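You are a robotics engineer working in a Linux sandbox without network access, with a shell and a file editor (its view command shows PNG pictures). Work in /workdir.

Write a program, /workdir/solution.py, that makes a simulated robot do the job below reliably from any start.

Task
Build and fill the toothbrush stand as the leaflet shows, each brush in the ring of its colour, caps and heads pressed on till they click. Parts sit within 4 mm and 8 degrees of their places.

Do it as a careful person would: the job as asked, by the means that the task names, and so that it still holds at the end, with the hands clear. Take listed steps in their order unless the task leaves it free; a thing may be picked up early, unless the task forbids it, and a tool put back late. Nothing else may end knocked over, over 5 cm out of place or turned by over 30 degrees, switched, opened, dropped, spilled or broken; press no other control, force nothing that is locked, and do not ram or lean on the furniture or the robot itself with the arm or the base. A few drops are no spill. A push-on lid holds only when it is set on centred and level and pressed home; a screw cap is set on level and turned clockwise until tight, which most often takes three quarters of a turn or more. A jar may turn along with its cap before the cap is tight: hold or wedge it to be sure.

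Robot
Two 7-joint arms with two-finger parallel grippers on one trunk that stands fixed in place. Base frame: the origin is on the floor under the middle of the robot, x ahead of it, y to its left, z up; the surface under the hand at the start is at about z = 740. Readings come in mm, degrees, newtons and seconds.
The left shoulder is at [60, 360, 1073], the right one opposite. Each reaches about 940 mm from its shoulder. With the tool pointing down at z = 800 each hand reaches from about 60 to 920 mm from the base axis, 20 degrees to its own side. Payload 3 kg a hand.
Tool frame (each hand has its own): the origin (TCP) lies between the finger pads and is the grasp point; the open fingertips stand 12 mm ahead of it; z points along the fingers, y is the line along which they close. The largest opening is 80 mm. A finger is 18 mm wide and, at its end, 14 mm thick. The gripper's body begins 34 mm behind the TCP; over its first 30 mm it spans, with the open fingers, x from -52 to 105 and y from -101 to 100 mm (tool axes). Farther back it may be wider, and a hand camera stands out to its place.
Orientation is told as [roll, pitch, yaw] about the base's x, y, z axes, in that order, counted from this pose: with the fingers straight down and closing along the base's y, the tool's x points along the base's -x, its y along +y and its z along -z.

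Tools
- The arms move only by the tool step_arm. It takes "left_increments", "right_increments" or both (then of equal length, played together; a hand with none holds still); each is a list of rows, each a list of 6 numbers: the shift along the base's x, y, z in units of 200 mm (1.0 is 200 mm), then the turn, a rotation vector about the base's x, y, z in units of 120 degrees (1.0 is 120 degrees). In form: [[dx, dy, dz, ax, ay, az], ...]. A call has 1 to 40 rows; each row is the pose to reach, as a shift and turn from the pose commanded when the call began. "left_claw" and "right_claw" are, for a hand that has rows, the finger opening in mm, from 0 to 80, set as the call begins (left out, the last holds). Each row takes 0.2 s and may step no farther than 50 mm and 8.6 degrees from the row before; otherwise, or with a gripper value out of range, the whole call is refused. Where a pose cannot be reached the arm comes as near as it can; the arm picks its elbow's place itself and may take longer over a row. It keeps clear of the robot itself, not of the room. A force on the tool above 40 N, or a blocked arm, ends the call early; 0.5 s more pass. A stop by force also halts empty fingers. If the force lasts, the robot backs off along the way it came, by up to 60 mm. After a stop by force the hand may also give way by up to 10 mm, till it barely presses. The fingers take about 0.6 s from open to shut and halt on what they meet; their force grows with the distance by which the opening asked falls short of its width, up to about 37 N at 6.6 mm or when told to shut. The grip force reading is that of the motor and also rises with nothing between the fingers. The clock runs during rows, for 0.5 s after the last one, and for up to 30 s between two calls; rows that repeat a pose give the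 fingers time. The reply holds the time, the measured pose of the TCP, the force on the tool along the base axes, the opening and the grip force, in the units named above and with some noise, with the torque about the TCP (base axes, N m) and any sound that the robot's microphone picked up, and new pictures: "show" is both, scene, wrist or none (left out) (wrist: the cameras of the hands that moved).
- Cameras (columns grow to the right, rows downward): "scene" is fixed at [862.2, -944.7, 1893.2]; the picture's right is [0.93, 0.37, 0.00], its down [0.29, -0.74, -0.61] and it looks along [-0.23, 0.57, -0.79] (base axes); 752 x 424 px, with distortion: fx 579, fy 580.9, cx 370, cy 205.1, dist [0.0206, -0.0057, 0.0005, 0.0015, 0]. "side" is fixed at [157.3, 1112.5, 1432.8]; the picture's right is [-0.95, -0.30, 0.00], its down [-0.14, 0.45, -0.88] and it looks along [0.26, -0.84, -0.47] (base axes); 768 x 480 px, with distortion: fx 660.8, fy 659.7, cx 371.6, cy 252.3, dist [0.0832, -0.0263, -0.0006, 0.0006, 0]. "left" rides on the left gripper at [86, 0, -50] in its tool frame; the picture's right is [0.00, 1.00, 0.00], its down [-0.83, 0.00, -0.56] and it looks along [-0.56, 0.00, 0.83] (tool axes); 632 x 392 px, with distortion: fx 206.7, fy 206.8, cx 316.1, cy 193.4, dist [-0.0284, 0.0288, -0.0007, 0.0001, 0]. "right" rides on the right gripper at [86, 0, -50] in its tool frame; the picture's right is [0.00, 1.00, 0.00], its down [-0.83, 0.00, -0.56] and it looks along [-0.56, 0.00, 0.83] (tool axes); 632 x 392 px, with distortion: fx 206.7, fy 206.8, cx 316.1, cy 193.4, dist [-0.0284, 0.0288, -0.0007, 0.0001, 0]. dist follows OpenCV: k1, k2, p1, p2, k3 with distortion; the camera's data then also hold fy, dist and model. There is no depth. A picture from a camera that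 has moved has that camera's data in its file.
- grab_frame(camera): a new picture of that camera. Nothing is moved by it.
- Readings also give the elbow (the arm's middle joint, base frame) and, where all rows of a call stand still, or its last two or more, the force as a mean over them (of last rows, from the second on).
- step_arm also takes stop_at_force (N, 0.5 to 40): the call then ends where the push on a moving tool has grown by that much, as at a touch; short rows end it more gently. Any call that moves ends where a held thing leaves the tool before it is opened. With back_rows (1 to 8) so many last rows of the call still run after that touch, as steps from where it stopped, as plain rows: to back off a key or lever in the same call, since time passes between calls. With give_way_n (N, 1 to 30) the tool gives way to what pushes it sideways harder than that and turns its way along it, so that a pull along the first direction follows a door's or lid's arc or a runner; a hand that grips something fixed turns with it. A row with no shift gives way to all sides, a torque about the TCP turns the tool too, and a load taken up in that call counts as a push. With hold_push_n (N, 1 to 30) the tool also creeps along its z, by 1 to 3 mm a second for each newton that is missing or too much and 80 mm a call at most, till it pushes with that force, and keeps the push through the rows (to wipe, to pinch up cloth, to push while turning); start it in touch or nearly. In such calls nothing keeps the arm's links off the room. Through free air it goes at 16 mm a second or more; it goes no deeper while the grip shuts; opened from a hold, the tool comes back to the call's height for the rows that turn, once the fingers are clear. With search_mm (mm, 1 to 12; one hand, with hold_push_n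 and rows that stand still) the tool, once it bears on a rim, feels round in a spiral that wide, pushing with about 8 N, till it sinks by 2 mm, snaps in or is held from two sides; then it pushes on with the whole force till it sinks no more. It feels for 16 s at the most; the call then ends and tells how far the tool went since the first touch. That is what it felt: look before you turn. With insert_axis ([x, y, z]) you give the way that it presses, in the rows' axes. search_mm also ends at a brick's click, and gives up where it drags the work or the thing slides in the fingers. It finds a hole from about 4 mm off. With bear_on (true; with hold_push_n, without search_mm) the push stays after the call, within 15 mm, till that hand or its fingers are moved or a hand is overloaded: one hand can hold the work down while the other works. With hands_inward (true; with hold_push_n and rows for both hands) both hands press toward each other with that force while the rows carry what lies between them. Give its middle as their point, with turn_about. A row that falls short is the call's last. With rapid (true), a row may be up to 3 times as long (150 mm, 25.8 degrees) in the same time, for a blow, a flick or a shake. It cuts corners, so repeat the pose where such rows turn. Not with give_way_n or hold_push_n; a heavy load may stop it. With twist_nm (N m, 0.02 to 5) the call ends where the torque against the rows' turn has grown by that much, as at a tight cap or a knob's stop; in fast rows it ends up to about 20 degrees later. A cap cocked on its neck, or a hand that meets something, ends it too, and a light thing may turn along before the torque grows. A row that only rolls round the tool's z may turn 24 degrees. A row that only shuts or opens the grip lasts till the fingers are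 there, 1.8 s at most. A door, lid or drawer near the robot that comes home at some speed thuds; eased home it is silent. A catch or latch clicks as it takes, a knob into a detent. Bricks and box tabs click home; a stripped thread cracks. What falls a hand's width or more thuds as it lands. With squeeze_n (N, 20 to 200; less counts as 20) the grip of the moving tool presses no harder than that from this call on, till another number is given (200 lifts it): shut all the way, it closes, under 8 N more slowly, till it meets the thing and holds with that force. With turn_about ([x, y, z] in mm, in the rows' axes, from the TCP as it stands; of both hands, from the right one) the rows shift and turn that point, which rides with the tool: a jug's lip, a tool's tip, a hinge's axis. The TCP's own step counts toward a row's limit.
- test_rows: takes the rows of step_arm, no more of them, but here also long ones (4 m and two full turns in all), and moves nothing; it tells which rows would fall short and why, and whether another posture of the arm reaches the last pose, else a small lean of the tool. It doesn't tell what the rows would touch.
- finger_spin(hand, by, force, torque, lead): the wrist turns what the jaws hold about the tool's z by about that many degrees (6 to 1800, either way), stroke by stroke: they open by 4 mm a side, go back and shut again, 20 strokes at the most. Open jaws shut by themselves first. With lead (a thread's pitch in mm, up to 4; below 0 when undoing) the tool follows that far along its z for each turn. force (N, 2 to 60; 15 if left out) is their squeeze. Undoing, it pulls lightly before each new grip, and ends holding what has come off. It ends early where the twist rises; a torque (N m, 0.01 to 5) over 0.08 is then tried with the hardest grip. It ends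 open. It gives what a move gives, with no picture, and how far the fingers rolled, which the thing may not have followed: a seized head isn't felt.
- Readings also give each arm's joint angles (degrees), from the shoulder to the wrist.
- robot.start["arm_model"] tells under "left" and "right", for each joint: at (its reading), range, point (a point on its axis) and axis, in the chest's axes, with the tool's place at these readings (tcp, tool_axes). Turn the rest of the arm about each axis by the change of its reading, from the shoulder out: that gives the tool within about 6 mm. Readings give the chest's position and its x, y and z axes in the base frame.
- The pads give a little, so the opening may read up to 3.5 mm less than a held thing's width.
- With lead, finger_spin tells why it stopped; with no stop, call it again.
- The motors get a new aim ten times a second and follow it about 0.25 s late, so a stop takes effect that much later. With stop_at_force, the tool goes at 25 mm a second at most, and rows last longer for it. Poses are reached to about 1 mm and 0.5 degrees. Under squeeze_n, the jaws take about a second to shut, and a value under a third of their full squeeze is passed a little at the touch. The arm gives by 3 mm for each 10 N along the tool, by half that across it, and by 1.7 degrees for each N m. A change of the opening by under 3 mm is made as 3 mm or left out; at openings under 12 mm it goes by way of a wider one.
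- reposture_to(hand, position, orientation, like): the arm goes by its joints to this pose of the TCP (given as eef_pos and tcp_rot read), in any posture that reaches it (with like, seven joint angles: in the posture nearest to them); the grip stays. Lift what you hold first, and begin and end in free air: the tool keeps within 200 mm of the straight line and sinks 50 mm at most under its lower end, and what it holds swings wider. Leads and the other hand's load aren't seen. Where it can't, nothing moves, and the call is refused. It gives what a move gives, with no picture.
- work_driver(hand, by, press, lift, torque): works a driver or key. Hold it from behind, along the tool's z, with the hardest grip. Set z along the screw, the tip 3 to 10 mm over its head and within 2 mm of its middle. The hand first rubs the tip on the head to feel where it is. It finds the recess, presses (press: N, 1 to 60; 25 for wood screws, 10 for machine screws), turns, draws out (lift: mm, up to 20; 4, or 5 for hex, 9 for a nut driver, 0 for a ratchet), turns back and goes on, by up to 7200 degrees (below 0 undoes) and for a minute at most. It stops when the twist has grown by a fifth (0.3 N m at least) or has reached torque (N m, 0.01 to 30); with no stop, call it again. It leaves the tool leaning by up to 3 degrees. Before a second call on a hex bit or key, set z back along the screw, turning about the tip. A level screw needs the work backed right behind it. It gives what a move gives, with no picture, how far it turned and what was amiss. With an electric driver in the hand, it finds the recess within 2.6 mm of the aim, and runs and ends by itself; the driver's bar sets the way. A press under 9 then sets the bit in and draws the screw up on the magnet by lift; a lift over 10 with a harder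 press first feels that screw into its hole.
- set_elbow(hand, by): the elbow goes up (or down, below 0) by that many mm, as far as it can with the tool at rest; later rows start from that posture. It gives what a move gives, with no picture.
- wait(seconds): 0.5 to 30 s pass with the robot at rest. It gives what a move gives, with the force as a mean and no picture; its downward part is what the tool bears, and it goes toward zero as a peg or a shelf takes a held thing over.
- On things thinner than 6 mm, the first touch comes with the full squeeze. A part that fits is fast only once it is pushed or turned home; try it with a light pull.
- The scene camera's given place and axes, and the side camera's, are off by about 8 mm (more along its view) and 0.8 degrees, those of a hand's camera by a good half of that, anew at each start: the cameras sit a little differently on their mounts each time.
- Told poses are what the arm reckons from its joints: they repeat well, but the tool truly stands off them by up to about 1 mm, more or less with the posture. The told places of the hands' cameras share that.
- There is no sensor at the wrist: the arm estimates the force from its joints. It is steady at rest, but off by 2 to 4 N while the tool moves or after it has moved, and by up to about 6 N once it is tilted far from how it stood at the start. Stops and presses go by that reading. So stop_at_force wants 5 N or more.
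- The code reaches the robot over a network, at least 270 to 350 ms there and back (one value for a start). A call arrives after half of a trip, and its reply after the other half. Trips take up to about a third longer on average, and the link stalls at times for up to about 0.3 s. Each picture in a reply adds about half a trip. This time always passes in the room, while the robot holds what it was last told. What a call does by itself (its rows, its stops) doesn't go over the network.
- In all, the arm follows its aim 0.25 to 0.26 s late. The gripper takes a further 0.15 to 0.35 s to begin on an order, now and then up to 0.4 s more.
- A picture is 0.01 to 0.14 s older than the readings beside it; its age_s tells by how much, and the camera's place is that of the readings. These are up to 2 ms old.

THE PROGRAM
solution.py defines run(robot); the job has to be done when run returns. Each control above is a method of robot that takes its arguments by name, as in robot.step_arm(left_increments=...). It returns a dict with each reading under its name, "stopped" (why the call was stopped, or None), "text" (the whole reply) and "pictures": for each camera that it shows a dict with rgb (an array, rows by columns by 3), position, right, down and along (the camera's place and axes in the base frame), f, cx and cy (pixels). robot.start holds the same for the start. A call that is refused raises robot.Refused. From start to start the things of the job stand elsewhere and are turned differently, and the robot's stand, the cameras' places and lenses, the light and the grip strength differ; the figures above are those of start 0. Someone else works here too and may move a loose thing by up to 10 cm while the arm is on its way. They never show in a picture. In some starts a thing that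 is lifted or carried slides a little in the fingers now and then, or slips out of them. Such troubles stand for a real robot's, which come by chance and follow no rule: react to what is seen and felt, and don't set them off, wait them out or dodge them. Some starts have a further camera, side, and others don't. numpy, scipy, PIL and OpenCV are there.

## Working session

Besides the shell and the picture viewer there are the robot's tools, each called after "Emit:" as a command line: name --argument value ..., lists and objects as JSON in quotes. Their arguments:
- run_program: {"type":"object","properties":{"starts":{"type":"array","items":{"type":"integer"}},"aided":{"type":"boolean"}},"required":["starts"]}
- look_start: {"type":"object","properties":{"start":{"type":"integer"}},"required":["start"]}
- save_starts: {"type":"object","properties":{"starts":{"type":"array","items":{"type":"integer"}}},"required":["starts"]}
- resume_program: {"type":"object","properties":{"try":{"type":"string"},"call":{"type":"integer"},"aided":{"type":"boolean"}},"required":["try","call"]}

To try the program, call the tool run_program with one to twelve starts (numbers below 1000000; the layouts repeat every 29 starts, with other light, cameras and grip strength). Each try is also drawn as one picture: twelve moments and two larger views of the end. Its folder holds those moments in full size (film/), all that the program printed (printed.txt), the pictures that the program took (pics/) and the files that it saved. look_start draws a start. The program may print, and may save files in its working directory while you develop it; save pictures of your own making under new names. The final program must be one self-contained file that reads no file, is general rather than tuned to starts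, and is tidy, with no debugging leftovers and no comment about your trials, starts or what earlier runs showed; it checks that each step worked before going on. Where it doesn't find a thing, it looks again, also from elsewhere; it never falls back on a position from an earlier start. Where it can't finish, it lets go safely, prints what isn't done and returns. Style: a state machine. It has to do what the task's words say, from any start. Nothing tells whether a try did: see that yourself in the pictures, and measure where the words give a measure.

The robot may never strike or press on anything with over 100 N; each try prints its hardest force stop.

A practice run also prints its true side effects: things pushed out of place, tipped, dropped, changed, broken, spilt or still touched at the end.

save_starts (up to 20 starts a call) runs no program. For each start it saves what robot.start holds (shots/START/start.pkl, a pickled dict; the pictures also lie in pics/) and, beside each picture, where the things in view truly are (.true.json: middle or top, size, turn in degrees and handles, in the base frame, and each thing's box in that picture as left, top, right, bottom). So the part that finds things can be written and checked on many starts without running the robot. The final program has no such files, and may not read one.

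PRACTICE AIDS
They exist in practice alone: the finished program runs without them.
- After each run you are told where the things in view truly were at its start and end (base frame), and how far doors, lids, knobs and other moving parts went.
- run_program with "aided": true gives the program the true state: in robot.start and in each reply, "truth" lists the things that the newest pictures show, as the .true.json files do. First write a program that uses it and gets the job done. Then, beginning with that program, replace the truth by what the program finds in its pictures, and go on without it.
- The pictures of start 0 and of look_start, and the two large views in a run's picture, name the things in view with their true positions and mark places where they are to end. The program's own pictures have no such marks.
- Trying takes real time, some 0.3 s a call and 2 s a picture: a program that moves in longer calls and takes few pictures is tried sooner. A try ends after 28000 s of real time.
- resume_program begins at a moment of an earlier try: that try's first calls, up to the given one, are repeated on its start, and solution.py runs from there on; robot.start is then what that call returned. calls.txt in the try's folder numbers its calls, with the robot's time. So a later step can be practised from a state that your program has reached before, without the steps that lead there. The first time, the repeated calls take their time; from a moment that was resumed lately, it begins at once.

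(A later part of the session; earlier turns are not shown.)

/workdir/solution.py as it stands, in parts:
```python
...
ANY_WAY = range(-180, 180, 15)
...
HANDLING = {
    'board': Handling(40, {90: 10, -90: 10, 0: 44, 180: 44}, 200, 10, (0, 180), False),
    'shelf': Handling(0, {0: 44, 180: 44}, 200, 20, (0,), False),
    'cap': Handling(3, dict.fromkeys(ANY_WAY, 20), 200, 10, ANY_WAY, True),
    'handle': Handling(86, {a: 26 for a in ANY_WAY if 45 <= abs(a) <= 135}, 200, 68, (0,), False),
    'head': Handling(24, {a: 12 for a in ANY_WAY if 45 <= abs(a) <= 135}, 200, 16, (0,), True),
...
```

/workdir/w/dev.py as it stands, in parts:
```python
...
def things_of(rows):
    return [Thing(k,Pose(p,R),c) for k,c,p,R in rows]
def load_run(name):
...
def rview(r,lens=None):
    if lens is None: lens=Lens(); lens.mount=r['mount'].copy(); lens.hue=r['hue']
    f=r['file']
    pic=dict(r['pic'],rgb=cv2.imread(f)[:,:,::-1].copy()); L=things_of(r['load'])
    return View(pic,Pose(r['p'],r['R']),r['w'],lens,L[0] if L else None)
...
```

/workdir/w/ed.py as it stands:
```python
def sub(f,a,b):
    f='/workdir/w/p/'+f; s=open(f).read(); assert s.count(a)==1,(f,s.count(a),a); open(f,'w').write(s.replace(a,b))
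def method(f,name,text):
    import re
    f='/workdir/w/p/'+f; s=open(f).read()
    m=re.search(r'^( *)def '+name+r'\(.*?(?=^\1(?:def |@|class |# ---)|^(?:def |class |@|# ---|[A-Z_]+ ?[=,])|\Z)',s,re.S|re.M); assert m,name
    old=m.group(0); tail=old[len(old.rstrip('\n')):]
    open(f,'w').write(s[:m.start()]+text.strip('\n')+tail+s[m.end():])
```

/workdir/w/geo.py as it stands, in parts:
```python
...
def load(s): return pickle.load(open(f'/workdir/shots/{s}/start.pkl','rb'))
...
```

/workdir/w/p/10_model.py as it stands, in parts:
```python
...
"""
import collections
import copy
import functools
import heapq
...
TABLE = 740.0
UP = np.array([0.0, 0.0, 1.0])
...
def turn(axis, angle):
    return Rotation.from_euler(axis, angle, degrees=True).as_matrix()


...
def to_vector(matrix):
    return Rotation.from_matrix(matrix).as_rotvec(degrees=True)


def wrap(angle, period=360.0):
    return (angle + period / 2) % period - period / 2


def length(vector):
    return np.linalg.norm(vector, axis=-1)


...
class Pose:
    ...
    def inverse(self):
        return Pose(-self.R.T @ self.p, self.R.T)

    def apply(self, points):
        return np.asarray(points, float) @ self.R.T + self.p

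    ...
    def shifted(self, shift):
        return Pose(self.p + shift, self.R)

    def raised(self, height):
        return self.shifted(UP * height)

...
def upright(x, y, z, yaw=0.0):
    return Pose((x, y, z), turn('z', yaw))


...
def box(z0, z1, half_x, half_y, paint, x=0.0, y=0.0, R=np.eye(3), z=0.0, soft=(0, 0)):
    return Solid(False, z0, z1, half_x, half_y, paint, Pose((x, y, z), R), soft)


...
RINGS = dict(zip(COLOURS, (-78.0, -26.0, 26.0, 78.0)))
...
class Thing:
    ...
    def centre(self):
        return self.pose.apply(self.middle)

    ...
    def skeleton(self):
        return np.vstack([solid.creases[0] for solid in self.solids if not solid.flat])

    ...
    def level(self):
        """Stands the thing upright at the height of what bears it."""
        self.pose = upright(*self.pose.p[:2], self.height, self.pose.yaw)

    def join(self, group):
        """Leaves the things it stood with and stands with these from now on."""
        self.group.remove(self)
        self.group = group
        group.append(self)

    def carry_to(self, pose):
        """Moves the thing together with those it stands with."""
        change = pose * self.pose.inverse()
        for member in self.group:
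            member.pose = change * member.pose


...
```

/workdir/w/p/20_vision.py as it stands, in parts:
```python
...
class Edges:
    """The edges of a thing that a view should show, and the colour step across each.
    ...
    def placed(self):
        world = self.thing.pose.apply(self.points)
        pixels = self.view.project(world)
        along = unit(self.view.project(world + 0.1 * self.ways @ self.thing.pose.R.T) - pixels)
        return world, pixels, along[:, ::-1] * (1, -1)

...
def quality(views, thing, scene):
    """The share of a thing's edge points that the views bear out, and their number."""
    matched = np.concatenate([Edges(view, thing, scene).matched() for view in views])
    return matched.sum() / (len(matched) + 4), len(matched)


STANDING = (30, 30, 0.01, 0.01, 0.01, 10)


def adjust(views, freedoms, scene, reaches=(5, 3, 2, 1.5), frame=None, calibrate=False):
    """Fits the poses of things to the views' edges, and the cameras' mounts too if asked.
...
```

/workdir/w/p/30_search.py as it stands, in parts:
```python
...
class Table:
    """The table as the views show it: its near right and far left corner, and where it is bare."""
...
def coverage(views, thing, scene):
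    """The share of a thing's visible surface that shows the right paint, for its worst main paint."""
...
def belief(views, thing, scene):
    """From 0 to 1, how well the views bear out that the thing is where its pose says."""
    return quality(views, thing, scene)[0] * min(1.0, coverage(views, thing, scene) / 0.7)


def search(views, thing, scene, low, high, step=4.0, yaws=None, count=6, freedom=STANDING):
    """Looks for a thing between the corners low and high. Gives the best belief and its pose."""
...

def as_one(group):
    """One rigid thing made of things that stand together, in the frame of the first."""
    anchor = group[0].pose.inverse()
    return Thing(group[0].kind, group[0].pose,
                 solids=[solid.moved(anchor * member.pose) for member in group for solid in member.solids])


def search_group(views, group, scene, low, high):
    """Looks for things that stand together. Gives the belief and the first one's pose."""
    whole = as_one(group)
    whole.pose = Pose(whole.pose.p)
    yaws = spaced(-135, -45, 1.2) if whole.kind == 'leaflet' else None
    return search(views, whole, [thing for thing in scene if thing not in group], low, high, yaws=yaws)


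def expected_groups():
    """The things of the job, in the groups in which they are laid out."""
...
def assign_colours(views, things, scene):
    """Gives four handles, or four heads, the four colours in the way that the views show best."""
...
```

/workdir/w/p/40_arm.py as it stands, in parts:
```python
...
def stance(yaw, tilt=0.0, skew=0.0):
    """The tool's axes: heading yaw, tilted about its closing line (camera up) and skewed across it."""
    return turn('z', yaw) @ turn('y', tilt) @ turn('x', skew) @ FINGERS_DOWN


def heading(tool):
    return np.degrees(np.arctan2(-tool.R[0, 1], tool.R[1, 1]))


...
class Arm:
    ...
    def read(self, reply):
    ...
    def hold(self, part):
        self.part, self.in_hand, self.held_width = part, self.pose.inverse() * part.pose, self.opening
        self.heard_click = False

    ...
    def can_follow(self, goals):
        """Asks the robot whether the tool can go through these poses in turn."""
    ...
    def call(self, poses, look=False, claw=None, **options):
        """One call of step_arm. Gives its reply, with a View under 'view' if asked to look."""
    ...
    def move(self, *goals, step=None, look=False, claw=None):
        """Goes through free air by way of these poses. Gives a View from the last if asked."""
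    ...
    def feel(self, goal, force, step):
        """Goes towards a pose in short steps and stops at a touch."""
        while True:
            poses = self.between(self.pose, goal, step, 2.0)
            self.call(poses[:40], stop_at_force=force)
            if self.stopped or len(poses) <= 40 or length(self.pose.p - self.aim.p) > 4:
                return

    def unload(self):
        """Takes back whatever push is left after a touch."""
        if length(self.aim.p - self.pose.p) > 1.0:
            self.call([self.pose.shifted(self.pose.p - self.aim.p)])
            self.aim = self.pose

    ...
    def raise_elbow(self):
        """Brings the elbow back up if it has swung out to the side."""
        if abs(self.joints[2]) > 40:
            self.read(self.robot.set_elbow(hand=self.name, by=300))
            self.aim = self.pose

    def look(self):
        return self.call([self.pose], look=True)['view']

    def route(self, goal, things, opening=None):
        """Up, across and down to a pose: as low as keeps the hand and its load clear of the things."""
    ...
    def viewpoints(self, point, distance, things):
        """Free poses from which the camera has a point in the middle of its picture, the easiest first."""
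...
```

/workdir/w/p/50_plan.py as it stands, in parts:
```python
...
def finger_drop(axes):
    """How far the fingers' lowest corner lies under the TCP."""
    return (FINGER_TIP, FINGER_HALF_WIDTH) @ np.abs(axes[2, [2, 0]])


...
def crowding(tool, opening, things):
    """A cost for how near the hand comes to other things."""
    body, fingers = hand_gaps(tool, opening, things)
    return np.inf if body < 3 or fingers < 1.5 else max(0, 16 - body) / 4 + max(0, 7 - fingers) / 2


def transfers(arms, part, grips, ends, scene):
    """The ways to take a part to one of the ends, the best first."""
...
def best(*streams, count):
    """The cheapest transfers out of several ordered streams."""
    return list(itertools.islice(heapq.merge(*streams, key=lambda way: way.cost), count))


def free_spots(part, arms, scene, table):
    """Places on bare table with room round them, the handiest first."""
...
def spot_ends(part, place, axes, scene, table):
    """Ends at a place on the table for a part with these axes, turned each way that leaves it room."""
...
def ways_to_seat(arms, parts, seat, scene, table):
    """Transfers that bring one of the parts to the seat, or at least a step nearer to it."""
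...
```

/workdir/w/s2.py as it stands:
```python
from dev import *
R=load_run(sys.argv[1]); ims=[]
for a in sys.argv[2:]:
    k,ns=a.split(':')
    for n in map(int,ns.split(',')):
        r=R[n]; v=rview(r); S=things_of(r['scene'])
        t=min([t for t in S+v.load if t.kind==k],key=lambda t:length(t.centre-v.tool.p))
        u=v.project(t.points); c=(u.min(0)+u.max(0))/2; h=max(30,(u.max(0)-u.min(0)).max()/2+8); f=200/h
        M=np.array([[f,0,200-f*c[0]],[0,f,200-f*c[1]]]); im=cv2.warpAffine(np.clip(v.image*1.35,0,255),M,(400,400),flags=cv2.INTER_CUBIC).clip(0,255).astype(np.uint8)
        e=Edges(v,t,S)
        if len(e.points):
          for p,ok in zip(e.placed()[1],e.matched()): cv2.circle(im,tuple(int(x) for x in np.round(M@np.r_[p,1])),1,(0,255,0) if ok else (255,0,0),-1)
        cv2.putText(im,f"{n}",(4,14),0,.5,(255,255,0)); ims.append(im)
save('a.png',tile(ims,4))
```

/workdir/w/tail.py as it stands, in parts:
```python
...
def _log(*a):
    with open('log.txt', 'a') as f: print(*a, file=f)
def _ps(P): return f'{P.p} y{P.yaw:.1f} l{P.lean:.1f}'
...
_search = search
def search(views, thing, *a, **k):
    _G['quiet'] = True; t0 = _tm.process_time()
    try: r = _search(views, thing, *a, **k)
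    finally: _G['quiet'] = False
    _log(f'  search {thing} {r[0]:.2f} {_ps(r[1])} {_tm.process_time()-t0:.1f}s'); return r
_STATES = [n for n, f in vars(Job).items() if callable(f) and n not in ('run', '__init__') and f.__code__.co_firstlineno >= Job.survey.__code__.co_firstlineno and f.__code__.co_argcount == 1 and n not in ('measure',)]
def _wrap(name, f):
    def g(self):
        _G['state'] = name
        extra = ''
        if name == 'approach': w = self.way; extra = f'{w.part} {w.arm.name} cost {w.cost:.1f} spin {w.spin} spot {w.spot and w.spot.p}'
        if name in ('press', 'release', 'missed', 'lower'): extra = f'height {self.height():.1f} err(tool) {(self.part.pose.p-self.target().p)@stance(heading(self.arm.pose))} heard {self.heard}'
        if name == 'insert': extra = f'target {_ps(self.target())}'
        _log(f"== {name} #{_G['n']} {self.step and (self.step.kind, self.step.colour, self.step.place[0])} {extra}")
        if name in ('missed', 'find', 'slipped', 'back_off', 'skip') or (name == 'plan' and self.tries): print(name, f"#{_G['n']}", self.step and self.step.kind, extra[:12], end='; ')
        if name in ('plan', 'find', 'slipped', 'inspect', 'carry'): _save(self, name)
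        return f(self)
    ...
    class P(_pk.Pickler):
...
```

```bash
cd /workdir/w; cat > p/60_job.py <<'E'


# ---------------------------------------------------------------------------------- job

Step = collections.namedtuple('Step', 'kind colour place')
# The leaflet's steps in their order, each with the place of the part's foot on the base.
STEPS = ([Step('board', 'white', (x, 40, 8)) for x in (-122, 122)] + [Step('shelf', 'white', (0, 40, 66))]
         + [Step('cap', 'white', (x, 40, 76)) for x in (-122, 122)]
         + [Step(kind, colour, (x, 40, z)) for kind, z in (('handle', 8), ('head', 120)) for colour, x in RINGS.items()]
         + [Step('timer', 'white', (28, -36, 8)), Step('dispenser', 'white', (-28, -36, 8))]
         + [Step('cup', 'white', (x, -36, 18)) for x in (-96, 96)])
RESTS_ON = {'shelf': 'board', 'cap': 'board', 'handle': 'shelf', 'head': 'handle'}
# Rounds of places to look over the table from: x, y, heading and tilt for the left hand.
OUTLOOKS = (((470, 480, 0, 20), (560, 340, 60, 15), (620, 330, 0, 5), (560, 220, -70, 15), (400, 130, 0, 20)),
            ((420, 560, -40, 15), (660, 480, -30, 0), (640, 100, 20, 0), (380, 60, 50, 20)))
OUTLOOK_HEIGHT = 1090
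# Beliefs from which a thing counts as found, and as worth a nearer look.
SURE, LEAD = 0.45, 0.25
MOST_TRIES, MOST_MISSES = 14, 4


class GiveUp(Exception):
    """The present step cannot be done."""


class Job:
    """The state machine: each state is a method that gives the next state."""

    def __init__(self, robot):
        self.robot = robot
        self.arms = [Arm(robot, name) for name in ('left', 'right')]
        self.unseen = expected_groups()
        self.base = self.unseen[0][0]
        self.scene, self.walls, self.table, self.views = [], [], None, []
        self.placed, self.clicked, self.lost, self.setbacks = {}, set(), [], []
        self.arm, self.step, self.way, self.part = self.arms[0], None, None, None
        self.rounds = self.tries = self.misses = self.slides = self.inspections = 0
        self.calibrated = self.giving_up = False

    def run(self):
        state = self.survey
        while state:
            try:
                state = state()
            except Slipped:
                state = self.slipped
            except (Blocked, self.robot.Refused):
                state = self.back_off
            except GiveUp:
                state = self.give_up

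    # ------------------------------------------------------------------- moving

    @property
    def obstacles(self):
        return self.scene + self.walls

    def count_try(self):
        self.tries += 1
        if self.tries > MOST_TRIES:
            raise GiveUp

    def go(self, goal, look=False, claw=None):
        return self.arm.move(*self.arm.route(goal, self.obstacles, claw), look=look, claw=claw)

    def use(self, arm):
        """Changes to that arm, after taking the other out of its way."""
        if arm is not self.arm:
            self.go(self.arm.home)
            self.arm = arm

    # ------------------------------------------------------------------ looking

    def look_over_table(self):
        """Views of the whole table, from both hands."""
        views, outlooks = [], OUTLOOKS[self.rounds % len(OUTLOOKS)]
        self.rounds += 1
        for arm in self.arms:
            arm.move(arm.pose.raised(max(0, OUTLOOK_HEIGHT - arm.pose.p[2])), claw=None if arm.part else 80)
        self.arms[1].move(self.arms[1].home)
        for arm in self.arms:
            for x, y, yaw, tilt in outlooks:
                with contextlib.suppress(Blocked):
                    views.append(arm.move(Pose((x, arm.side * y, OUTLOOK_HEIGHT), stance(arm.side * yaw, tilt)), look=True))
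            arm.move(arm.home)
        return views

    def look_round(self, point, distance, count):
        """Views of a point from headings well apart."""
        arm, views = self.arm, []
        arm.raise_elbow()
        for _ in range(count):
            tools = [tool for tool in arm.viewpoints(point, distance, self.obstacles)
                     if all(abs(wrap(heading(tool) - heading(view.tool))) > 65 for view in views)]
            for tool in tools[:8]:
                if arm.can_follow(arm.route(tool, self.obstacles, 80)):
                    views.append(self.go(tool, look=True, claw=None if arm.part else 80))
                    break
        return views

    def look_at(self, thing, distance, count):
        """Views of a thing from the hand that is better placed for it."""
        if not self.arm.part:
            self.use(min(self.arms, key=lambda arm: length(thing.centre - arm.shoulder) - 80 * (arm is self.arm)))
        return self.look_round(thing.centre, distance, count)

    def calibrate(self, groups):
        wholes = [as_one(group) for group in groups]
        adjust(self.views, dict.fromkeys(wholes, STANDING), wholes, (7, 5, 4, 3, 2, 1.5), calibrate=True)
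        for group, whole in zip(groups, wholes):
            group[0].carry_to(whole.pose)

    def track(self, views, thing, freedom=None, reaches=(5, 3, 2, 1.5)):
        """Refits a thing that should be near its known pose, and tells whether it may be there."""
        start = thing.pose
        if freedom is None:
            freedom = ASKEW if thing.height is None else CLOSE_UP
            thing.level()
        adjust(views, {thing: freedom}, self.scene, reaches)
        share, count = quality(views, thing, self.scene)
        if share < 0.4 or count < 12:
            thing.pose = start
        return share >= 0.4 or count < 12

    def track_stand(self):
        """Refits the base and what the present part goes on to. Tells whether the base is still there."""
        for anchor in (thing for thing in self.base.group if thing.kind in ('base', 'shelf')):
            start = anchor.pose
            if quality(self.views, anchor, self.scene)[1] < 80:
                continue
            if self.track(self.views, anchor, STAND) or self.track(self.views, anchor, STANDING, (20, 12, 8, 5, 3, 2)):
                pose, anchor.pose = anchor.pose, start
                for thing in self.base.group:
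                    if thing is anchor or thing.height > anchor.height:
                        thing.pose = pose * start.inverse() * thing.pose
            elif anchor is self.base:
                self.lost.append(anchor)
                return False
        for guide in self.guides():
            if guide.kind != 'shelf' and quality(self.views, guide, self.scene)[1] > 20:
                self.track(self.views, guide, GUIDED)
        return True

    def notice_moves(self):
        """Counts as lost the loose parts that the last views should show and do not."""
        for thing in self.scene:
            if thing.kind in HANDLING and len(thing.group) == 1 and thing is not self.part and thing not in self.lost:
                if quality(self.views[-2:], thing, self.scene)[1] > 40 and coverage(self.views[-2:], thing, self.scene) < 0.1:
                    self.lost.append(thing)

    def admit(self, group):
        """Takes a group of things that has been seen for the first time into the scene."""
        self.unseen.remove(group)
        self.scene += [thing for thing in group if thing not in self.scene]
        for kind in ('handle', 'head') if group[0].kind == 'rack' else ():
            assign_colours(self.views, [thing for thing in group if thing.kind == kind], self.scene)

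    def seek(self, reach, least):
        """Looks in the views for the first lost thing, that far round its last place. Tells whether
        the belief in it is at least that high."""
        thing = self.lost[0]
        group, is_part = thing.group, thing.kind in HANDLING

        def window(middle):
            return np.clip([middle[:2] - reach, middle[:2] + reach], self.table.low - 30, self.table.high + 30)

        if len(group) > 1 and group is not self.base.group or not is_part:
            share, pose = search_group(self.views, group, self.scene, *window(group[0].pose.p))
            if share > least:
                group[0].carry_to(pose)
            if not is_part or belief(self.views, thing, self.scene) > least:
                return share > least
        hints = [thing.pose]
        if thing in self.spare_parts():
            hints += [self.seat().raised(height) for height in (0, 5, HANDLING[thing.kind].entry)]
        share, pose = locate(self.views, thing, self.scene, *window(thing.pose.p), hints)
        if share > least:
            thing.join([])
            thing.pose, thing.height = pose, None
        return share > least

    # -------------------------------------------------------- the present step

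    def spare_parts(self):
        """The parts that the present step could use."""
        return [thing for thing in self.scene if self.step and (thing.kind, thing.colour) == self.step[:2]
                and thing not in self.placed.values()]

    def guides(self):
        """The placed parts that the present part goes on to."""
        kind, _, (x, _, _) = self.step
        return [part for step, part in self.placed.items() if step.kind == RESTS_ON.get(kind)
                and ('shelf' in (kind, step.kind) or step.place[0] == x)]

    def seat(self):
        """The pose in which the present step's part is to end."""
        seat, guides = self.base.pose * Pose(self.step.place), self.guides()
        if not guides:
            return seat
        if self.step.kind == 'handle':
            points = guides[0].pose.apply([(self.step.place[0], 0, 10)])
        else:
            points = np.array([guide.pose.apply((0, 0, guide.solids[-1 if guide.kind == 'board' else -2].z1))
                               for guide in guides])
        yaw = seat.yaw
        if len(points) == 2:
            yaw += wrap(np.degrees(np.arctan2(*(points[1] - points[0])[1::-1])) - yaw, 180)
        rise = np.mean([guide.pose.p[2] - guide.height for guide in guides])
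        return upright(*points.mean(0)[:2], TABLE + self.step.place[2] + rise, yaw)

    def in_seat(self, part, height=0.0):
        """Whether a part stands in the present step's seat, or no more than height over it."""
        error, symmetry = self.seat().inverse() * part.pose, HANDLING[part.kind].symmetry
        turned = 0 if symmetry is ANY_WAY else min(abs(wrap(error.yaw - spin)) for spin in symmetry)
        return length(error.p - np.clip(error.p[2], 0, height) * UP) < 3.2 and error.lean < 6 and turned < 6.5

    def target(self):
        end = self.way.end
        return self.seat() * Pose(R=turn('z', end.spin)) if self.way.to_seat else end.pose

    @property
    def entry(self):
        return HANDLING[self.part.kind].entry if self.way.to_seat else 0

    @property
    def clicks(self):
        return HANDLING[self.part.kind].clicks and self.way.to_seat

    def tool_for(self, height):
        """The tool's pose that has the held part at this height over its target."""
        return self.target().raised(height) * self.arm.in_hand.inverse()

    def height(self):
        return self.part.pose.p[2] - self.target().p[2]

    def headroom(self, tool):
        """How far the tool has to rise for the fingers to be over the part."""
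        return self.part.points[:, 2].max() - tool.p[2] + finger_drop(tool.R) + 2

    # ------------------------------------------------- states: finding the things

    def survey(self):
        self.views += self.look_over_table()
        return self.identify

    def identify(self):
        """Finds the things in the survey's views: first large ones, which calibrate the cameras."""
        self.table = Table(self.views)
        low, high = self.table.low + 20, self.table.high - 20
        self.walls = [Thing('wall', upright(high[0] + 80, 0, TABLE), solids=[box(0, 700, 50, 900, 'grey')])]
        if self.base not in self.scene:
            for group in self.unseen[:3]:
                group[0].carry_to(search_group(self.views, group, self.scene, low, high)[1])
            self.calibrate(self.unseen[:3])
        for group in list(self.unseen):
            share, pose = search_group(self.views, group, self.scene, low, high)
            group[0].carry_to(pose)
            if share > SURE:
                self.admit(group)
        self.table = Table(self.views, self.scene)
        if self.unseen and self.rounds < len(OUTLOOKS):
            return self.survey
        if self.base not in self.scene:
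            raise GiveUp
        return self.refine

    def refine(self):
        """Calibrates both cameras on near views of the base."""
        for arm in self.arms[::-1]:
            self.use(arm)
            self.views += self.look_round(self.base.pose.p, 230, 4)
        self.calibrate([thing.group for thing in self.scene if thing is thing.group[0] and thing.kind != 'leaflet'])
        self.calibrated = True
        self.lost = [group[0] for group in self.unseen if group[0].kind != 'leaflet']
        self.scene += [member for thing in self.lost for member in thing.group]
        return self.next_step

    def find(self):
        """Looks for a lost thing round the place where it was last thought to be."""
        self.count_try()
        self.views = self.look_at(self.lost[0], 320, 3)
        if self.lost[0].kind in HANDLING:
            return self.examine if self.seek(230, LEAD) else self.scan
        if not self.seek(160, SURE):
            return self.scan
        thing = self.lost.pop(0)
        if thing.group in self.unseen:
            self.admit(thing.group)
        return self.next_step

    def scan(self):
        """Looks for a lost thing on the whole table."""
        self.views = self.look_over_table()
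        self.seek(2000, 0.1)
        return self.find

    def examine(self):
        """Looks closely at a part from all round, to see how it stands or lies."""
        part = self.lost[0]
        self.views = self.look_at(part, 200, 4)
        if not self.seek(50, SURE):
            return self.find if self.tries % 2 == 0 else self.scan
        if part.height is None:
            orient(self.views, part, self.scene)
        self.lost.pop(0)
        return self.next_step

    # ------------------------------------------------------ states: doing a step

    def next_step(self):
        """Ticks off a part that is in its seat and goes on with what is most urgent."""
        if self.giving_up:
            return self.finish
        if self.lost:
            return self.find
        if self.arm.part:
            return self.carry
        for part in self.spare_parts():
            if part in self.clicked or (self.in_seat(part) and not HANDLING[part.kind].clicks):
                part.join(self.base.group)
                part.height, self.placed[self.step] = TABLE + self.step.place[2], part
                break
        step = next((step for step in STEPS if step not in self.placed), None)
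        if step is None:
            return self.inspect
        if step != self.step:
            self.step, self.tries, self.setbacks = step, 0, []
        return self.plan

    def plan(self):
        """Picks the part, the arm and the grip for the present step."""
        self.count_try()
        self.arm.raise_elbow()
        for thing in self.base.group:
            thing.level()

        def cost(way):
            yaw = heading(way.part.pose * way.grip.pose)
            return way.cost + 8 * sum(arm is way.arm and abs(wrap(yaw - tried)) < 25 for arm, tried in self.setbacks)

        ways = sorted(ways_to_seat(self.arms, self.spare_parts(), self.seat(), self.obstacles, self.table), key=cost)
        for way in ways:
            pick, place = way.part.pose * way.grip.pose, way.end.pose * way.grip.pose
            self.use(way.arm)
            over = [tool.raised(max(pick.p[2], place.p[2]) + 100 - tool.p[2]) for tool in (pick, place)]
            if self.arm.can_follow(self.arm.route(over[0], self.obstacles) + [pick] + over + [place]):
                self.way, self.part = way, way.part
                return self.approach
        raise GiveUp

    def approach(self):
        """Comes down over the part, measuring it on the way."""
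        part, self.views = self.part, []
        for gap in (60, 8):
            tool = part.pose * self.way.grip.pose
            goal = tool.raised(self.headroom(tool) + gap)
            self.views.append(self.arm.move(goal, look=True) if self.views else self.go(goal, True, self.way.opening))
            if not self.track(self.views, part):
                self.lost.append(part)
            self.notice_moves()
            if self.lost:
                return self.next_step
        return self.grasp

    def grasp(self):
        """Lowers the fingers round the part, shuts them and measures how it sits between them."""
        arm, part, over = self.arm, self.part, self.arm.pose
        tool = part.pose * self.way.grip.pose
        arm.move(Pose((*tool.p[:2], over.p[2] - 4), tool.R))
        arm.feel(tool, 10, 3.5)
        if not arm.stopped:
            self.views.append(arm.look())
            if self.track(self.views[-1:], part) and self.track(self.views, part):
                view = arm.grip(0, look=True)
                if abs(arm.opening - self.way.grip.width) < 5:
                    adjust([view], {part: (0.1, 2, 0.03, 0.3, 0.05, 1)}, self.scene, frame=arm.pose)
                    self.scene.remove(part)
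                    part.join([])
                    arm.hold(part)
                    self.misses = self.slides = 0
                    return self.lower if self.clicks and self.in_seat(part, self.entry - 3) else self.carry
                arm.grip(self.way.opening)
        self.setbacks.append((arm, heading(tool)))
        self.lost.append(part)
        arm.move(Pose((*arm.pose.p[:2], over.p[2] + 40), over.R))
        return self.next_step

    def carry(self):
        if self.way.to_seat and crowding(self.tool_for(0), self.way.opening, self.obstacles) == np.inf:
            return self.set_down
        self.views = [self.go(self.tool_for(self.entry + 40), look=True)]
        if self.way.to_seat:
            return self.align
        self.arm.move(self.tool_for(14))
        return self.lower

    def align(self):
        """Brings the part down towards its counterpart, measuring both on the way."""
        arm = self.arm
        for gap in (24, 9):
            if not self.track_stand():
                return self.next_step
            self.views.append(arm.move(self.tool_for(self.entry + gap), look=True))
            pose = self.slides < 3 and shifted_in_hand(self.views[-2:], self.scene, self.misses > 0)
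            if pose:
                self.part.pose, arm.in_hand = pose, arm.pose.inverse() * pose
                self.slides += 1
                return self.carry
        return self.insert if self.track_stand() else self.next_step

    def insert(self):
        """Brings the part to rest just over the way in, as often as it takes to be exact."""
        arm, goal, error = self.arm, self.tool_for(self.entry + 2), np.zeros(3)
        for allowed in (0.35, 0.4, 0.45, 0.55, 0.7):
            aim = goal.shifted(error / 2)
            arm.call([aim.shifted((2.5, 2.5, 5))] + [aim.raised(height) for height in (4, 3, 2, 1, 0)])
            error = (self.part.pose.p - self.target().p) * (1, 1, 0)
            if length(error) < allowed:
                break
        return self.lower

    def lower(self):
        """Lowers the part till it bears on something, and a little harder if it sticks on its way in."""
        arm = self.arm
        arm.feel(arm.pose.raised(-self.height() - 7), 8, 1.2 if self.entry < 30 else 2.0)
        if not self.way.to_seat:
            return self.release
        if self.clicks:
            return self.press if self.height() < self.entry - 2.5 else self.missed
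        if 2.5 < self.height() < self.entry - 0.8:
            arm.feel(arm.pose.raised(-self.height() - 9), 15, 1.2)
        return self.release if self.height() < min(self.entry, 10) - 3.5 else self.missed

    def missed(self):
        """The part stands on a rim: by turns it is measured anew and feels for the way in."""
        arm, height = self.arm, self.height()
        self.misses, self.slides = self.misses + 1, 0
        if self.misses > MOST_MISSES:
            return self.set_down
        if self.misses % 2 == 0:
            arm.call([arm.pose] * 3, hold_push_n=10, search_mm=3, insert_axis=[0, 0, -1])
            if self.height() < height - 1.8:
                return self.lower
        self.views = [arm.move(arm.pose.raised(self.entry + 40 - self.height()), look=True, step=15)]
        return self.align

    def press(self):
        """Presses a cap or a head on till it clicks."""
        for force in (26, 33):
            if not self.arm.heard_click:
                self.arm.feel(self.arm.pose.raised(-self.height() - 14), force, 1.0)
        return self.release if self.arm.heard_click else self.missed

    def set_down(self):
        """Chooses a bare place for the held part, so that it can be taken anew."""
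        arm, part = self.arm, self.part
        self.count_try()
        arm.move(arm.pose.raised(np.clip(self.entry + 40 - self.height(), 0, 120)), step=15)
        grip = Grip(arm.in_hand.inverse(), self.way.grip.width, 0)
        ends = [End(end.pose.raised(4), None, rank / 2)
                for rank, place in enumerate(free_spots(part, [arm], self.obstacles, self.table))
                for end in spot_ends(part, place, np.eye(3), self.obstacles, self.table)]
        for way in best(transfers([arm], part, [grip], ends, self.obstacles), count=40):
            if arm.can_follow(arm.route(way.end.pose * grip.pose, self.obstacles)):
                self.way = way
                return self.carry
        raise GiveUp

    def release(self):
        arm, part, target = self.arm, self.part, self.target()
        arm.unload()
        if self.clicks:
            self.clicked.add(part)
        arm.grip(self.way.opening)
        part.pose, part.height = target, None
        self.scene.append(part)
        return self.verify

    def verify(self):
        """Draws the hand off the part and checks where the part has stayed."""
        arm, part = self.arm, self.part
        over = arm.pose.raised(self.headroom(arm.pose))
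        self.views = [arm.move(over.raised(gap), look=True, step=15) for gap in (6, 50)]
        self.notice_moves()
        if not self.way.to_seat:
            self.lost.insert(0, part)
            return self.finish if self.giving_up else self.examine
        self.track_stand()
        part.pose = self.target()
        if part not in self.clicked and not self.track(self.views, part, ASKEW):
            self.lost.append(part)
        return self.next_step

    def inspect(self):
        """Looks round the finished stand and takes up again any step whose part has left it."""
        self.inspections += 1
        self.views = self.look_at(self.base, 330, 3)
        if self.track_stand():
            for step, part in list(self.placed.items()):
                if part not in self.clicked and quality(self.views, part, self.scene)[1] > 40 \
                        and coverage(self.views, part, self.scene) < 0.2:
                    del self.placed[step]
                    self.step, self.tries = step, 0
                    self.lost.append(part)
        return self.next_step if self.lost and self.inspections < 3 else self.finish

    # ----------------------------------------------------------- states: trouble

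    def slipped(self):
        """The part has fallen out of the fingers."""
        part = self.part
        part.pose, part.height = upright(*part.centre[:2], TABLE, part.pose.yaw), None
        self.scene.append(part)
        self.lost.insert(0, part)
        self.arm.move(self.arm.pose.raised(60), claw=self.way.opening)
        self.robot.wait(seconds=3)
        return self.next_step

    def back_off(self):
        """The arm was held up: it rises and tries again."""
        arm = self.arm
        self.setbacks.append((arm, heading(arm.pose)))
        with contextlib.suppress(Blocked, self.robot.Refused):
            arm.move(arm.pose.raised(40))
            arm.raise_elbow()
        self.count_try()
        if not self.calibrated:
            return self.refine if self.base in self.scene else self.survey
        return self.set_down if arm.part else self.next_step

    def give_up(self):
        """Sets down what the hand holds, or failing that lowers it on to whatever is under it."""
        arm, first = self.arm, not self.giving_up
        self.giving_up, self.tries = True, 0
        if arm.part and first:
            return self.set_down
        if arm.part:
            with contextlib.suppress(Slipped, Blocked, self.robot.Refused):
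                arm.feel(arm.pose.raised(TABLE - 5 - arm.part.points[:, 2].min()), 8, 4.0)
                arm.grip(self.way.opening)
                arm.move(arm.pose.raised(120))
        return self.finish

    def finish(self):
        """Takes the hand away and tells what is not done."""
        try:
            self.go(self.arm.home)
        except (Slipped, Blocked, self.robot.Refused):
            print('A hand could not be taken back to its place.')
        missing = [str(Thing(step.kind, Pose(), step.colour)) for step in STEPS if step not in self.placed]
        print(f'Not done: {", ".join(missing)}.' if missing else 'The stand is built and filled.')


def run(robot):
    Job(robot).run()
E
python3 - <<'E'
from ed import *
sub('10_model.py',"import collections\n","import collections\nimport contextlib\n")
sub('10_model.py','''        """Stands the thing upright at the height of what bears it."""
        self.pose = upright(*self.pose.p[:2], self.height, self.pose.yaw)''','''        """Stands the thing upright at the height of what bears it, where that is known."""
        if self.height is not None:
            self.pose = upright(*self.pose.p[:2], self.height, self.pose.yaw)''')
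sub('20_vision.py',"STANDING = (30, 30, 0.01, 0.01, 0.01, 10)\n","""# How far a thing may be off along x, y, z and round them, by what is known of it.
STANDING = (30, 30, 0.01, 0.01, 0.01, 10)
TUMBLED = (30, 30, 3, 5, 5, 10)
ASKEW = (3, 3, 2, 2, 2, 2)
STAND = (3, 3, 0.7, 0.05, 0.05, 1)
CLOSE_UP = (3, 3, 0.15, 0.05, 0.05, 0.3)
GUIDED = (0.5, 0.5, 0.2, 0.3, 0.3, 0.3)
""")
sub('30_search.py','''def as_one(group):''','''def rest_poses(part):
    """The ways in which a part can come to rest, on the table and at the height of the base's top."""
    turns = {'shelf': [], 'board': [turn('y', 90), turn('x', 90)], 'handle': [turn('y', 90)], 'head': [turn('y', 90)]}
    for axes in [np.eye(3)] + turns.get(part.kind, [turn('y', 90), turn('y', 180)]):
        for height in (0, 18):
            yield Pose((0, 0, TABLE + height - (part.skeleton @ axes[2]).min()), axes)


def locate(views, part, scene, low, high, hints):
    """Looks for a part that may stand or lie anyhow, first at the poses hinted. Gives the belief and its pose."""
    trial, others, results = copy.copy(part), [thing for thing in scene if thing is not part], []
    for trial.pose in hints:
        adjust(views, {trial: ASKEW}, others)
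        results.append((belief(views, trial, others), trial.pose))
    for trial.pose in rest_poses(part):
        results.append(search(views, trial, others, low, high, count=4, freedom=TUMBLED))
    return max(results, key=lambda result: result[0])


def orient(views, part, scene):
    """Settles which end of a located part is which, how it is spun round its axis and what bears it."""
    def evidence(pose, freedom=None):
        part.pose = pose
        if freedom:
            adjust(views, {part: freedom}, scene, (3, 2, 1.5))
        matched = np.concatenate([Edges(view, part, scene).matched() for view in views])
        return matched.sum() - 0.5 * (~matched).sum() + 4 * part.pose.R[2, 2], part.pose

    def likeliest(poses, freedom=None):
        return max((evidence(pose, freedom) for pose in poses), key=lambda result: result[0])[1]

    end_for_end = Pose((0, 0, part.skeleton[:, 2].max()), turn('y', 180))
    pose = likeliest([part.pose, part.pose * end_for_end], ASKEW)
    if part.kind in ('handle', 'head'):
        pose = likeliest([pose * Pose(R=turn('z', spin)) for spin in range(0, 360, 8)])
    part.pose = pose
    adjust(views, {part: (1, 1, 1, 2, 2, 6)}, scene, (3, 2, 1.5), frame=pose)
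    if part.points[:, 2].min() < TABLE + 2:
        part.pose = part.pose.raised(TABLE - part.points[:, 2].min())
        part.height = TABLE if part.pose.lean < 5 else None
        part.level()


def as_one(group):''')
t=open('tail.py').read()
t=t.replace("spin {w.spin} spot {w.spot and w.spot.p}'","spin {w.end.spin} end {w.end.pose.p} tilt {180-(w.part.pose*w.grip.pose).lean:.0f}>{180-(w.end.pose*w.grip.pose).lean:.0f}'")
t=t.replace(" heard {self.heard}'"," heard {self.arm.heard_click}'")
t=t.replace("f.__code__.co_argcount == 1 and n not in ('measure',)]","f.__code__.co_argcount == 1]")
t=t.replace("('missed', 'find', 'slipped', 'back_off', 'skip')","('missed', 'find', 'scan', 'slipped', 'back_off', 'give_up', 'set_down')")
t=t.replace("if name == 'insert': extra","if name in ('find', 'examine'): extra = f'{self.lost[0]} {_ps(self.lost[0].pose)}'\n        if name == 'insert': extra")
t=t.replace("_STATES = [","""def _quiet(f, tell):
    def g(*a, **k):
        q = _G.get('quiet'); _G['quiet'] = True; t0 = _tm.process_time()
        try: r = f(*a, **k)
        finally: _G['quiet'] = q
        tell(r, *a); return r
    return g
def _tell_shift(r, views, *a):
    if r:
        l = views[-1].load[0].pose; ax = stance(heading(views[-1].tool)); _log(f'  SHIFT {(r.p-l.p)@ax} r{to_vector(r.R@l.R.T)@ax}'); print(f"shift #{_G['n']} {views[-1].load[0].kind}", end='; ')
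shifted_in_hand = _quiet(shifted_in_hand, _tell_shift)
locate = _quiet(locate, lambda r, v, t, *a: _log(f'  locate {t} {r[0]:.2f} {_ps(r[1])}'))
orient = _quiet(orient, lambda r, v, t, S: _log(f'  orient {t} {_ps(t.pose)} centre {t.centre} axis {np.round(t.pose.R[:,2],2).tolist()} b{belief(v,t,S):.2f}'))
_STATES = [""")
t=t.replace("    _G['quiet'] = True; t0 = _tm.process_time()\n    try: r = _search(views, thing, *a, **k)\n    finally: _G['quiet'] = False","    q = _G.get('quiet'); _G['quiet'] = True; t0 = _tm.process_time()\n    try: r = _search(views, thing, *a, **k)\n    finally: _G['quiet'] = q")
open('tail.py','w').write(t)
E
python3 build.py; grep -h "fit base" ../runs/014*/log.txt | sed 's/.* q//' | sort | head -8; cat t12.py; cat geo.py | head -30
```

```text
1909 lines
0.78/188 c0.93
0.79/198 c0.89
0.84/282 c0.94
0.85/189 c0.89
0.86/177 c1.00
0.86/284 c0.87
0.86/474 c0.85
0.87/179 c0.92
from dev import *
import collections
rng=np.random.default_rng(0); out=collections.defaultdict(list)
for run in sys.argv[1:]:
    R=load_run(run)
    for r in R.values():
        if not r['load'] or r['state']!='align' or r['n']-1 not in R: continue
        v0=rview(R[r['n']-1])
        v=rview(r); S=things_of(r['scene']); L=v.load[0]; P=L.pose; ax=stance(heading(v.tool))
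        for case in range(3):
            sw=(0,0,rng.choice([-9,-5,5,9]))[case]; dr=(0,rng.uniform(3,7),rng.uniform(-1,1))[case]
            L.pose=(v.tool*Pose(R=turn('y',sw))*v.tool.inverse()*P).raised(dr); t0=time.time()
            Q=shifted_in_hand([v0,v],S,case==2); hit=Q is not None; Q=Q or L.pose
            e=np.r_[((Q.p-P.p)@ax)[[0,2]],(to_vector(Q.R@P.R.T)@ax)[1]]
            out[L.kind,case].append((hit,e,run[-3:],r['n'],r['state'][0],time.time()-t0))
for k in sorted(out):
    o=out[k]; E=np.array([x[1] for x in o]); bad=[(x[2],x[3],x[4],x[0],np.round(x[1],1).tolist()) for x in o if (np.abs(x[1])>(1.5,2.2,3)).any()]
    print(k,len(o),'changed',sum(x[0] for x in o),'med',np.median(E,0),'t%.1f'%o[0][5],'bad',len(bad),bad[:3])
import pickle, json, glob, numpy as np, cv2
def load(s): return pickle.load(open(f'/workdir/shots/{s}/start.pkl','rb'))
def K(p): return np.array([[p['f'],0,p['cx']],[0,p.get('fy',p['f']),p['cy']],[0,0,1.]])
def Rc(p): return np.array([p['right'],p['down'],p['along']],float)
def proj(p,X):
    X=np.asarray(X,float); c=(X-np.array(p['position']))@Rc(p).T
    x=c[...,0]/c[...,2]; y=c[...,1]/c[...,2]; k1,k2,p1,p2,k3=p['dist']; r2=x*x+y*y
    d=1+k1*r2+k2*r2*r2+k3*r2**3
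    xd=x*d+2*p1*x*y+p2*(r2+2*x*x); yd=y*d+p1*(r2+2*y*y)+2*p2*x*y
    return np.stack([p['f']*xd+p['cx'],p.get('fy',p['f'])*yd+p['cy']],-1)
def ray(p,uv):
    uv=np.asarray(uv,float).reshape(-1,1,2)
    n=cv2.undistortPointsIter(uv,K(p),np.array(p['dist'],float),None,None,(3,50,1e-9)).reshape(-1,2)
    d=np.c_[n,np.ones(len(n))]@Rc(p); return d/np.linalg.norm(d,axis=1,keepdims=True)
def onz(p,uv,z):
    d=ray(p,uv); o=np.array(p['position']); return o+d*((z-o[2])/d[:,2:3])
def tri(obs):
    A=np.zeros((3,3));b=np.zeros(3)
    for p,uv in obs:
        d=ray(p,uv)[0]; M=np.eye(3)-np.outer(d,d); A+=M; b+=M@np.array(p['position'])
    return np.linalg.solve(A,b)
def plane_view(p,o,ex,ey,w,h,res):
    u=(np.arange(int(w/res))+.5)*res; v=(np.arange(int(h/res))+.5)*res
    X=np.array(o)+u[None,:,None]*np.array(ex)+v[:,None,None]*np.array(ey)
    m=proj(p,X).astype(np.float32)
    return cv2.remap(p['rgb'],m[...,0],m[...,1],cv2.INTER_CUBIC)
def save(n,rgb): cv2.imwrite(n,rgb[:,:,::-1])
def truth(s):
    T={}
    for f in glob.glob(f'/workdir/shots/{s}/pics/*.true.json'):
```

Emit:
run_program --starts '[101,107]' --aided true

```text
start 101: the program ran to its end; ended at 954 s after 390 calls; force stops 0; side effects: none; picture: runs/015_start101/film.png
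truly, at the start (base frame, mm): bamboo base middle [509.0, -2.0, 753.0], turned -95.0 degrees; side board middle [448.0, 316.0, 784.0], turned -91.0 degrees; rinsing cup middle [353.0, -109.0, 775.0], turned -109.0 degrees; side board middle [447.0, 256.0, 784.0], turned -91.0 degrees; rinsing cup middle [359.0, 184.0, 775.0], turned 112.0 degrees; brush shelf middle [603.0, 304.0, 762.0], turned -81.0 degrees; pink brush handle middle [646.0, -354.0, 810.0], turned -92.0 degrees; green brush handle middle [649.0, -254.0, 810.0], turned -92.0 degrees; blue brush handle middle [644.0, -404.0, 810.0], turned -92.0 degrees; orange brush handle middle [647.0, -304.0, 810.0], turned -92.0 degrees; toothpaste dispenser middle [361.0, -436.0, 789.0], turned -74.0 degrees; sand timer middle [388.0, -254.0, 774.0], turned 40.0 degrees; pin cap middle [399.0, 110.0, 747.0], turned -92.0 degrees; pin cap middle [503.0, 389.0, 747.0], turned -61.0 degrees; pink brush head middle [597.0, -302.0, 778.0], turned -92.0 degrees; green brush head middle [594.0, -402.0, 778.0], turned -92.0 degrees
truly, at the end (base frame, mm): bamboo base middle [509.0, -2.0, 753.0], turned -95.0 degrees; side board middle [559.0, 117.0, 787.0], turned -94.0 degrees; rinsing cup middle [466.0, -95.0, 793.0], turned -109.0 degrees; side board middle [540.0, -127.0, 787.0], turned -94.0 degrees; rinsing cup middle [481.0, 96.0, 793.0], turned 106.0 degrees; brush shelf middle [550.0, -5.0, 811.0], turned -95.0 degrees; pink brush handle middle [556.0, 72.0, 812.0], turned -95.0 degrees; green brush handle middle [552.0, 22.0, 812.0], turned -97.0 degrees; blue brush handle middle [548.0, -30.0, 812.0], turned -94.0 degrees; orange brush handle middle [543.0, -83.0, 812.0], turned -95.0 degrees;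 toothpaste dispenser middle [475.0, 30.0, 797.0], turned -65.0 degrees; sand timer middle [472.0, -27.0, 782.0], turned 40.0 degrees; pin cap middle [540.0, -127.0, 823.0], turned -85.0 degrees; pin cap middle [559.0, 117.0, 823.0], turned -66.0 degrees; pink brush head middle [555.0, 72.0, 892.0], turned -94.0 degrees; green brush head middle [551.0, 22.0, 892.0], turned -94.0 degrees
shift #73 board; find #82 board dispenser [ ; shift #138 cap; find #185 handle dispenser [ ; shift #265 head; shift #334 dispenser; shift #355 cup; The stand is built and filled.
| placed 17 calls 390 cpu 106

start 107: the program ran to its end; ended at 425 s after 159 calls; force stops 0; side effects: none; picture: runs/015_start107/film.png
truly, at the start (base frame, mm): bamboo base middle [724.0, 8.0, 753.0], turned 80.0 degrees; side board middle [581.0, 301.0, 784.0], turned -77.0 degrees; rinsing cup middle [569.0, -76.0, 775.0], turned -25.0 degrees; side board middle [594.0, 242.0, 784.0], turned -77.0 degrees; rinsing cup middle [512.0, 84.0, 775.0], turned 176.0 degrees; brush shelf middle [768.0, 352.0, 762.0], turned -84.0 degrees; pink brush handle middle [800.0, -370.0, 810.0], turned -106.0 degrees; green brush handle middle [828.0, -273.0, 810.0], turned -106.0 degrees; blue brush handle middle [786.0, -418.0, 810.0], turned -106.0 degrees; orange brush handle middle [814.0, -322.0, 810.0], turned -106.0 degrees; toothpaste dispenser middle [601.0, -215.0, 789.0], turned -40.0 degrees; sand timer middle [703.0, -173.0, 774.0], turned 101.0 degrees; pin cap middle [486.0, 277.0, 747.0], turned -17.0 degrees; pin cap middle [496.0, 144.0, 747.0], turned 74.0 degrees; pink brush head middle [766.0, -308.0, 778.0], turned -106.0 degrees; green brush head middle [738.0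, -404.0, 778.0], turned -106.0 degrees
truly, at the end (base frame, mm): bamboo base middle [724.0, 8.0, 753.0], turned 80.0 degrees; side board middle [581.0, 301.0, 784.0], turned -77.0 degrees; rinsing cup middle [569.0, -76.0, 775.0], turned -25.0 degrees; side board middle [594.0, 242.0, 784.0], turned -77.0 degrees; rinsing cup middle [512.0, 84.0, 775.0], turned 176.0 degrees; brush shelf middle [768.0, 352.0, 762.0], turned -84.0 degrees; pink brush handle middle [800.0, -370.0, 810.0], turned -106.0 degrees; green brush handle middle [828.0, -273.0, 810.0], turned -106.0 degrees; blue brush handle middle [786.0, -418.0, 810.0], turned -106.0 degrees; orange brush handle middle [814.0, -322.0, 810.0], turned -106.0 degrees; toothpaste dispenser middle [601.0, -215.0, 789.0], turned -40.0 degrees; sand timer middle [703.0, -173.0, 774.0], turned 101.0 degrees; pin cap middle [486.0, 277.0, 747.0], turned -17.0 degrees; pin cap middle [496.0, 144.0, 747.0], turned 74.0 degrees; pink brush head middle [766.0, -308.0, 778.0], turned -106.0 degrees; green brush head middle [738.0, -404.0, 778.0], turned -106.0 degrees
find #34 board dispenser [ ; plan #49 board ; find #52 board timer [ 702.; plan #67 board ; find #70 board timer [ 703.; plan #85 board ; find #88 board dispenser [ ; plan #103 board ; find #106 board dispenser [ ; plan #121 board ; find #124 board dispenser [ ; plan #139 board ; find #142 board dispenser [ ; plan #158 board ; give_up #158 board ; Not done: board, board, shelf, cap, cap, pink handle, green handle, blue handle, orange handle, pink head, green head, blue head, orange head, timer, dispenser, cup, cup.
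| placed 0 calls 159 cpu 46
```

```bash
cd /workdir/w; cat > t13.py <<'E'
from dev import *
rows=[]
for run in sys.argv[1:]:
    R=load_run(run)
    for n,r in R.items():
        if r['state'] not in ('approach','verify'): continue
        v=rview(r); S=things_of(r['scene'])
        base=[t for t in S if t.kind=='base'][0]
        for t in S:
            if t.kind in ('cup','cap','timer','dispenser') and t.pose.p[2]<742:
                s,c=quality([v],t,S)
                if c>20:
                    cv=coverage([v],t,S); P=t.pose; t.pose=P.shifted((45,-45,0)); s2,c2=quality([v],t,S); cv2_=coverage([v],t,S); t.pose=P
                    rows.append((run[-3:],n,t.kind,round(length(t.centre-v.eye)),c,round(s,2),round(cv,2),'|',c2,round(s2,2),round(cv2_,2)))
print(len(rows))
for r in sorted(rows,key=lambda r:r[6])[:24]: print(*r)
print(np.percentile([r[10] for r in rows if r[8]>20],[50,75,90,95]))
E
python3 t13.py 015_start101 015_start107; python3 s2.py 015_start107 dispenser:33,34 timer:51,52
```

```text
135
101 81 dispenser 445 38 0.9 0.0 | 26 0.0 0.0
101 82 dispenser 456 87 0.74 0.0 | 67 0.03 0.0
101 112 timer 393 44 0.79 0.0 | 116 0.0 0.0
101 113 dispenser 565 35 0.05 0.0 | 21 0.0 0.0
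101 184 dispenser 561 54 0.09 0.0 | 121 0.03 0.0
101 258 dispenser 248 28 0.28 0.0 | 74 0.01 0.0
101 273 dispenser 573 81 0.2 0.0 | 156 0.09 0.0
101 295 dispenser 271 37 0.32 0.0 | 68 0.01 0.0
101 312 dispenser 216 49 0.06 0.0 | 51 0.13 0.0
107 34 dispenser 568 53 0.3 0.0 | 51 0.04 0.0
107 52 dispenser 621 36 0.18 0.0 | 39 0.0 0.0
107 70 dispenser 622 32 0.11 0.0 | 33 0.0 0.0
107 88 dispenser 563 53 0.26 0.0 | 52 0.0 0.0
107 106 dispenser 563 54 0.31 0.0 | 53 0.0 0.0
107 124 dispenser 564 54 0.03 0.0 | 53 0.0 0.0
107 142 dispenser 570 55 0.03 0.0 | 53 0.05 0.0
107 52 timer 609 136 0.35 0.02 | 115 0.0 0.0
107 34 timer 552 181 0.55 0.19 | 138 0.02 0.0
107 88 timer 552 181 0.54 0.19 | 136 0.04 0.0
107 142 timer 553 182 0.53 0.19 | 136 0.02 0.0
107 106 timer 552 182 0.57 0.2 | 136 0.02 0.0
107 124 timer 553 181 0.52 0.24 | 135 0.03 0.0
101 51 timer 681 49 0.68 0.26 | 3 0.0 0.0
101 66 timer 624 105 0.81 0.26 | 38 0.0 0.0
[0.   0.05 0.24 0.26]Traceback (most recent call last):
  File "/workdir/w/s2.py", line 6, in <module>
    r=R[n]; v=rview(r); S=things_of(r['scene'])
      ~^^^
KeyError: 33
```

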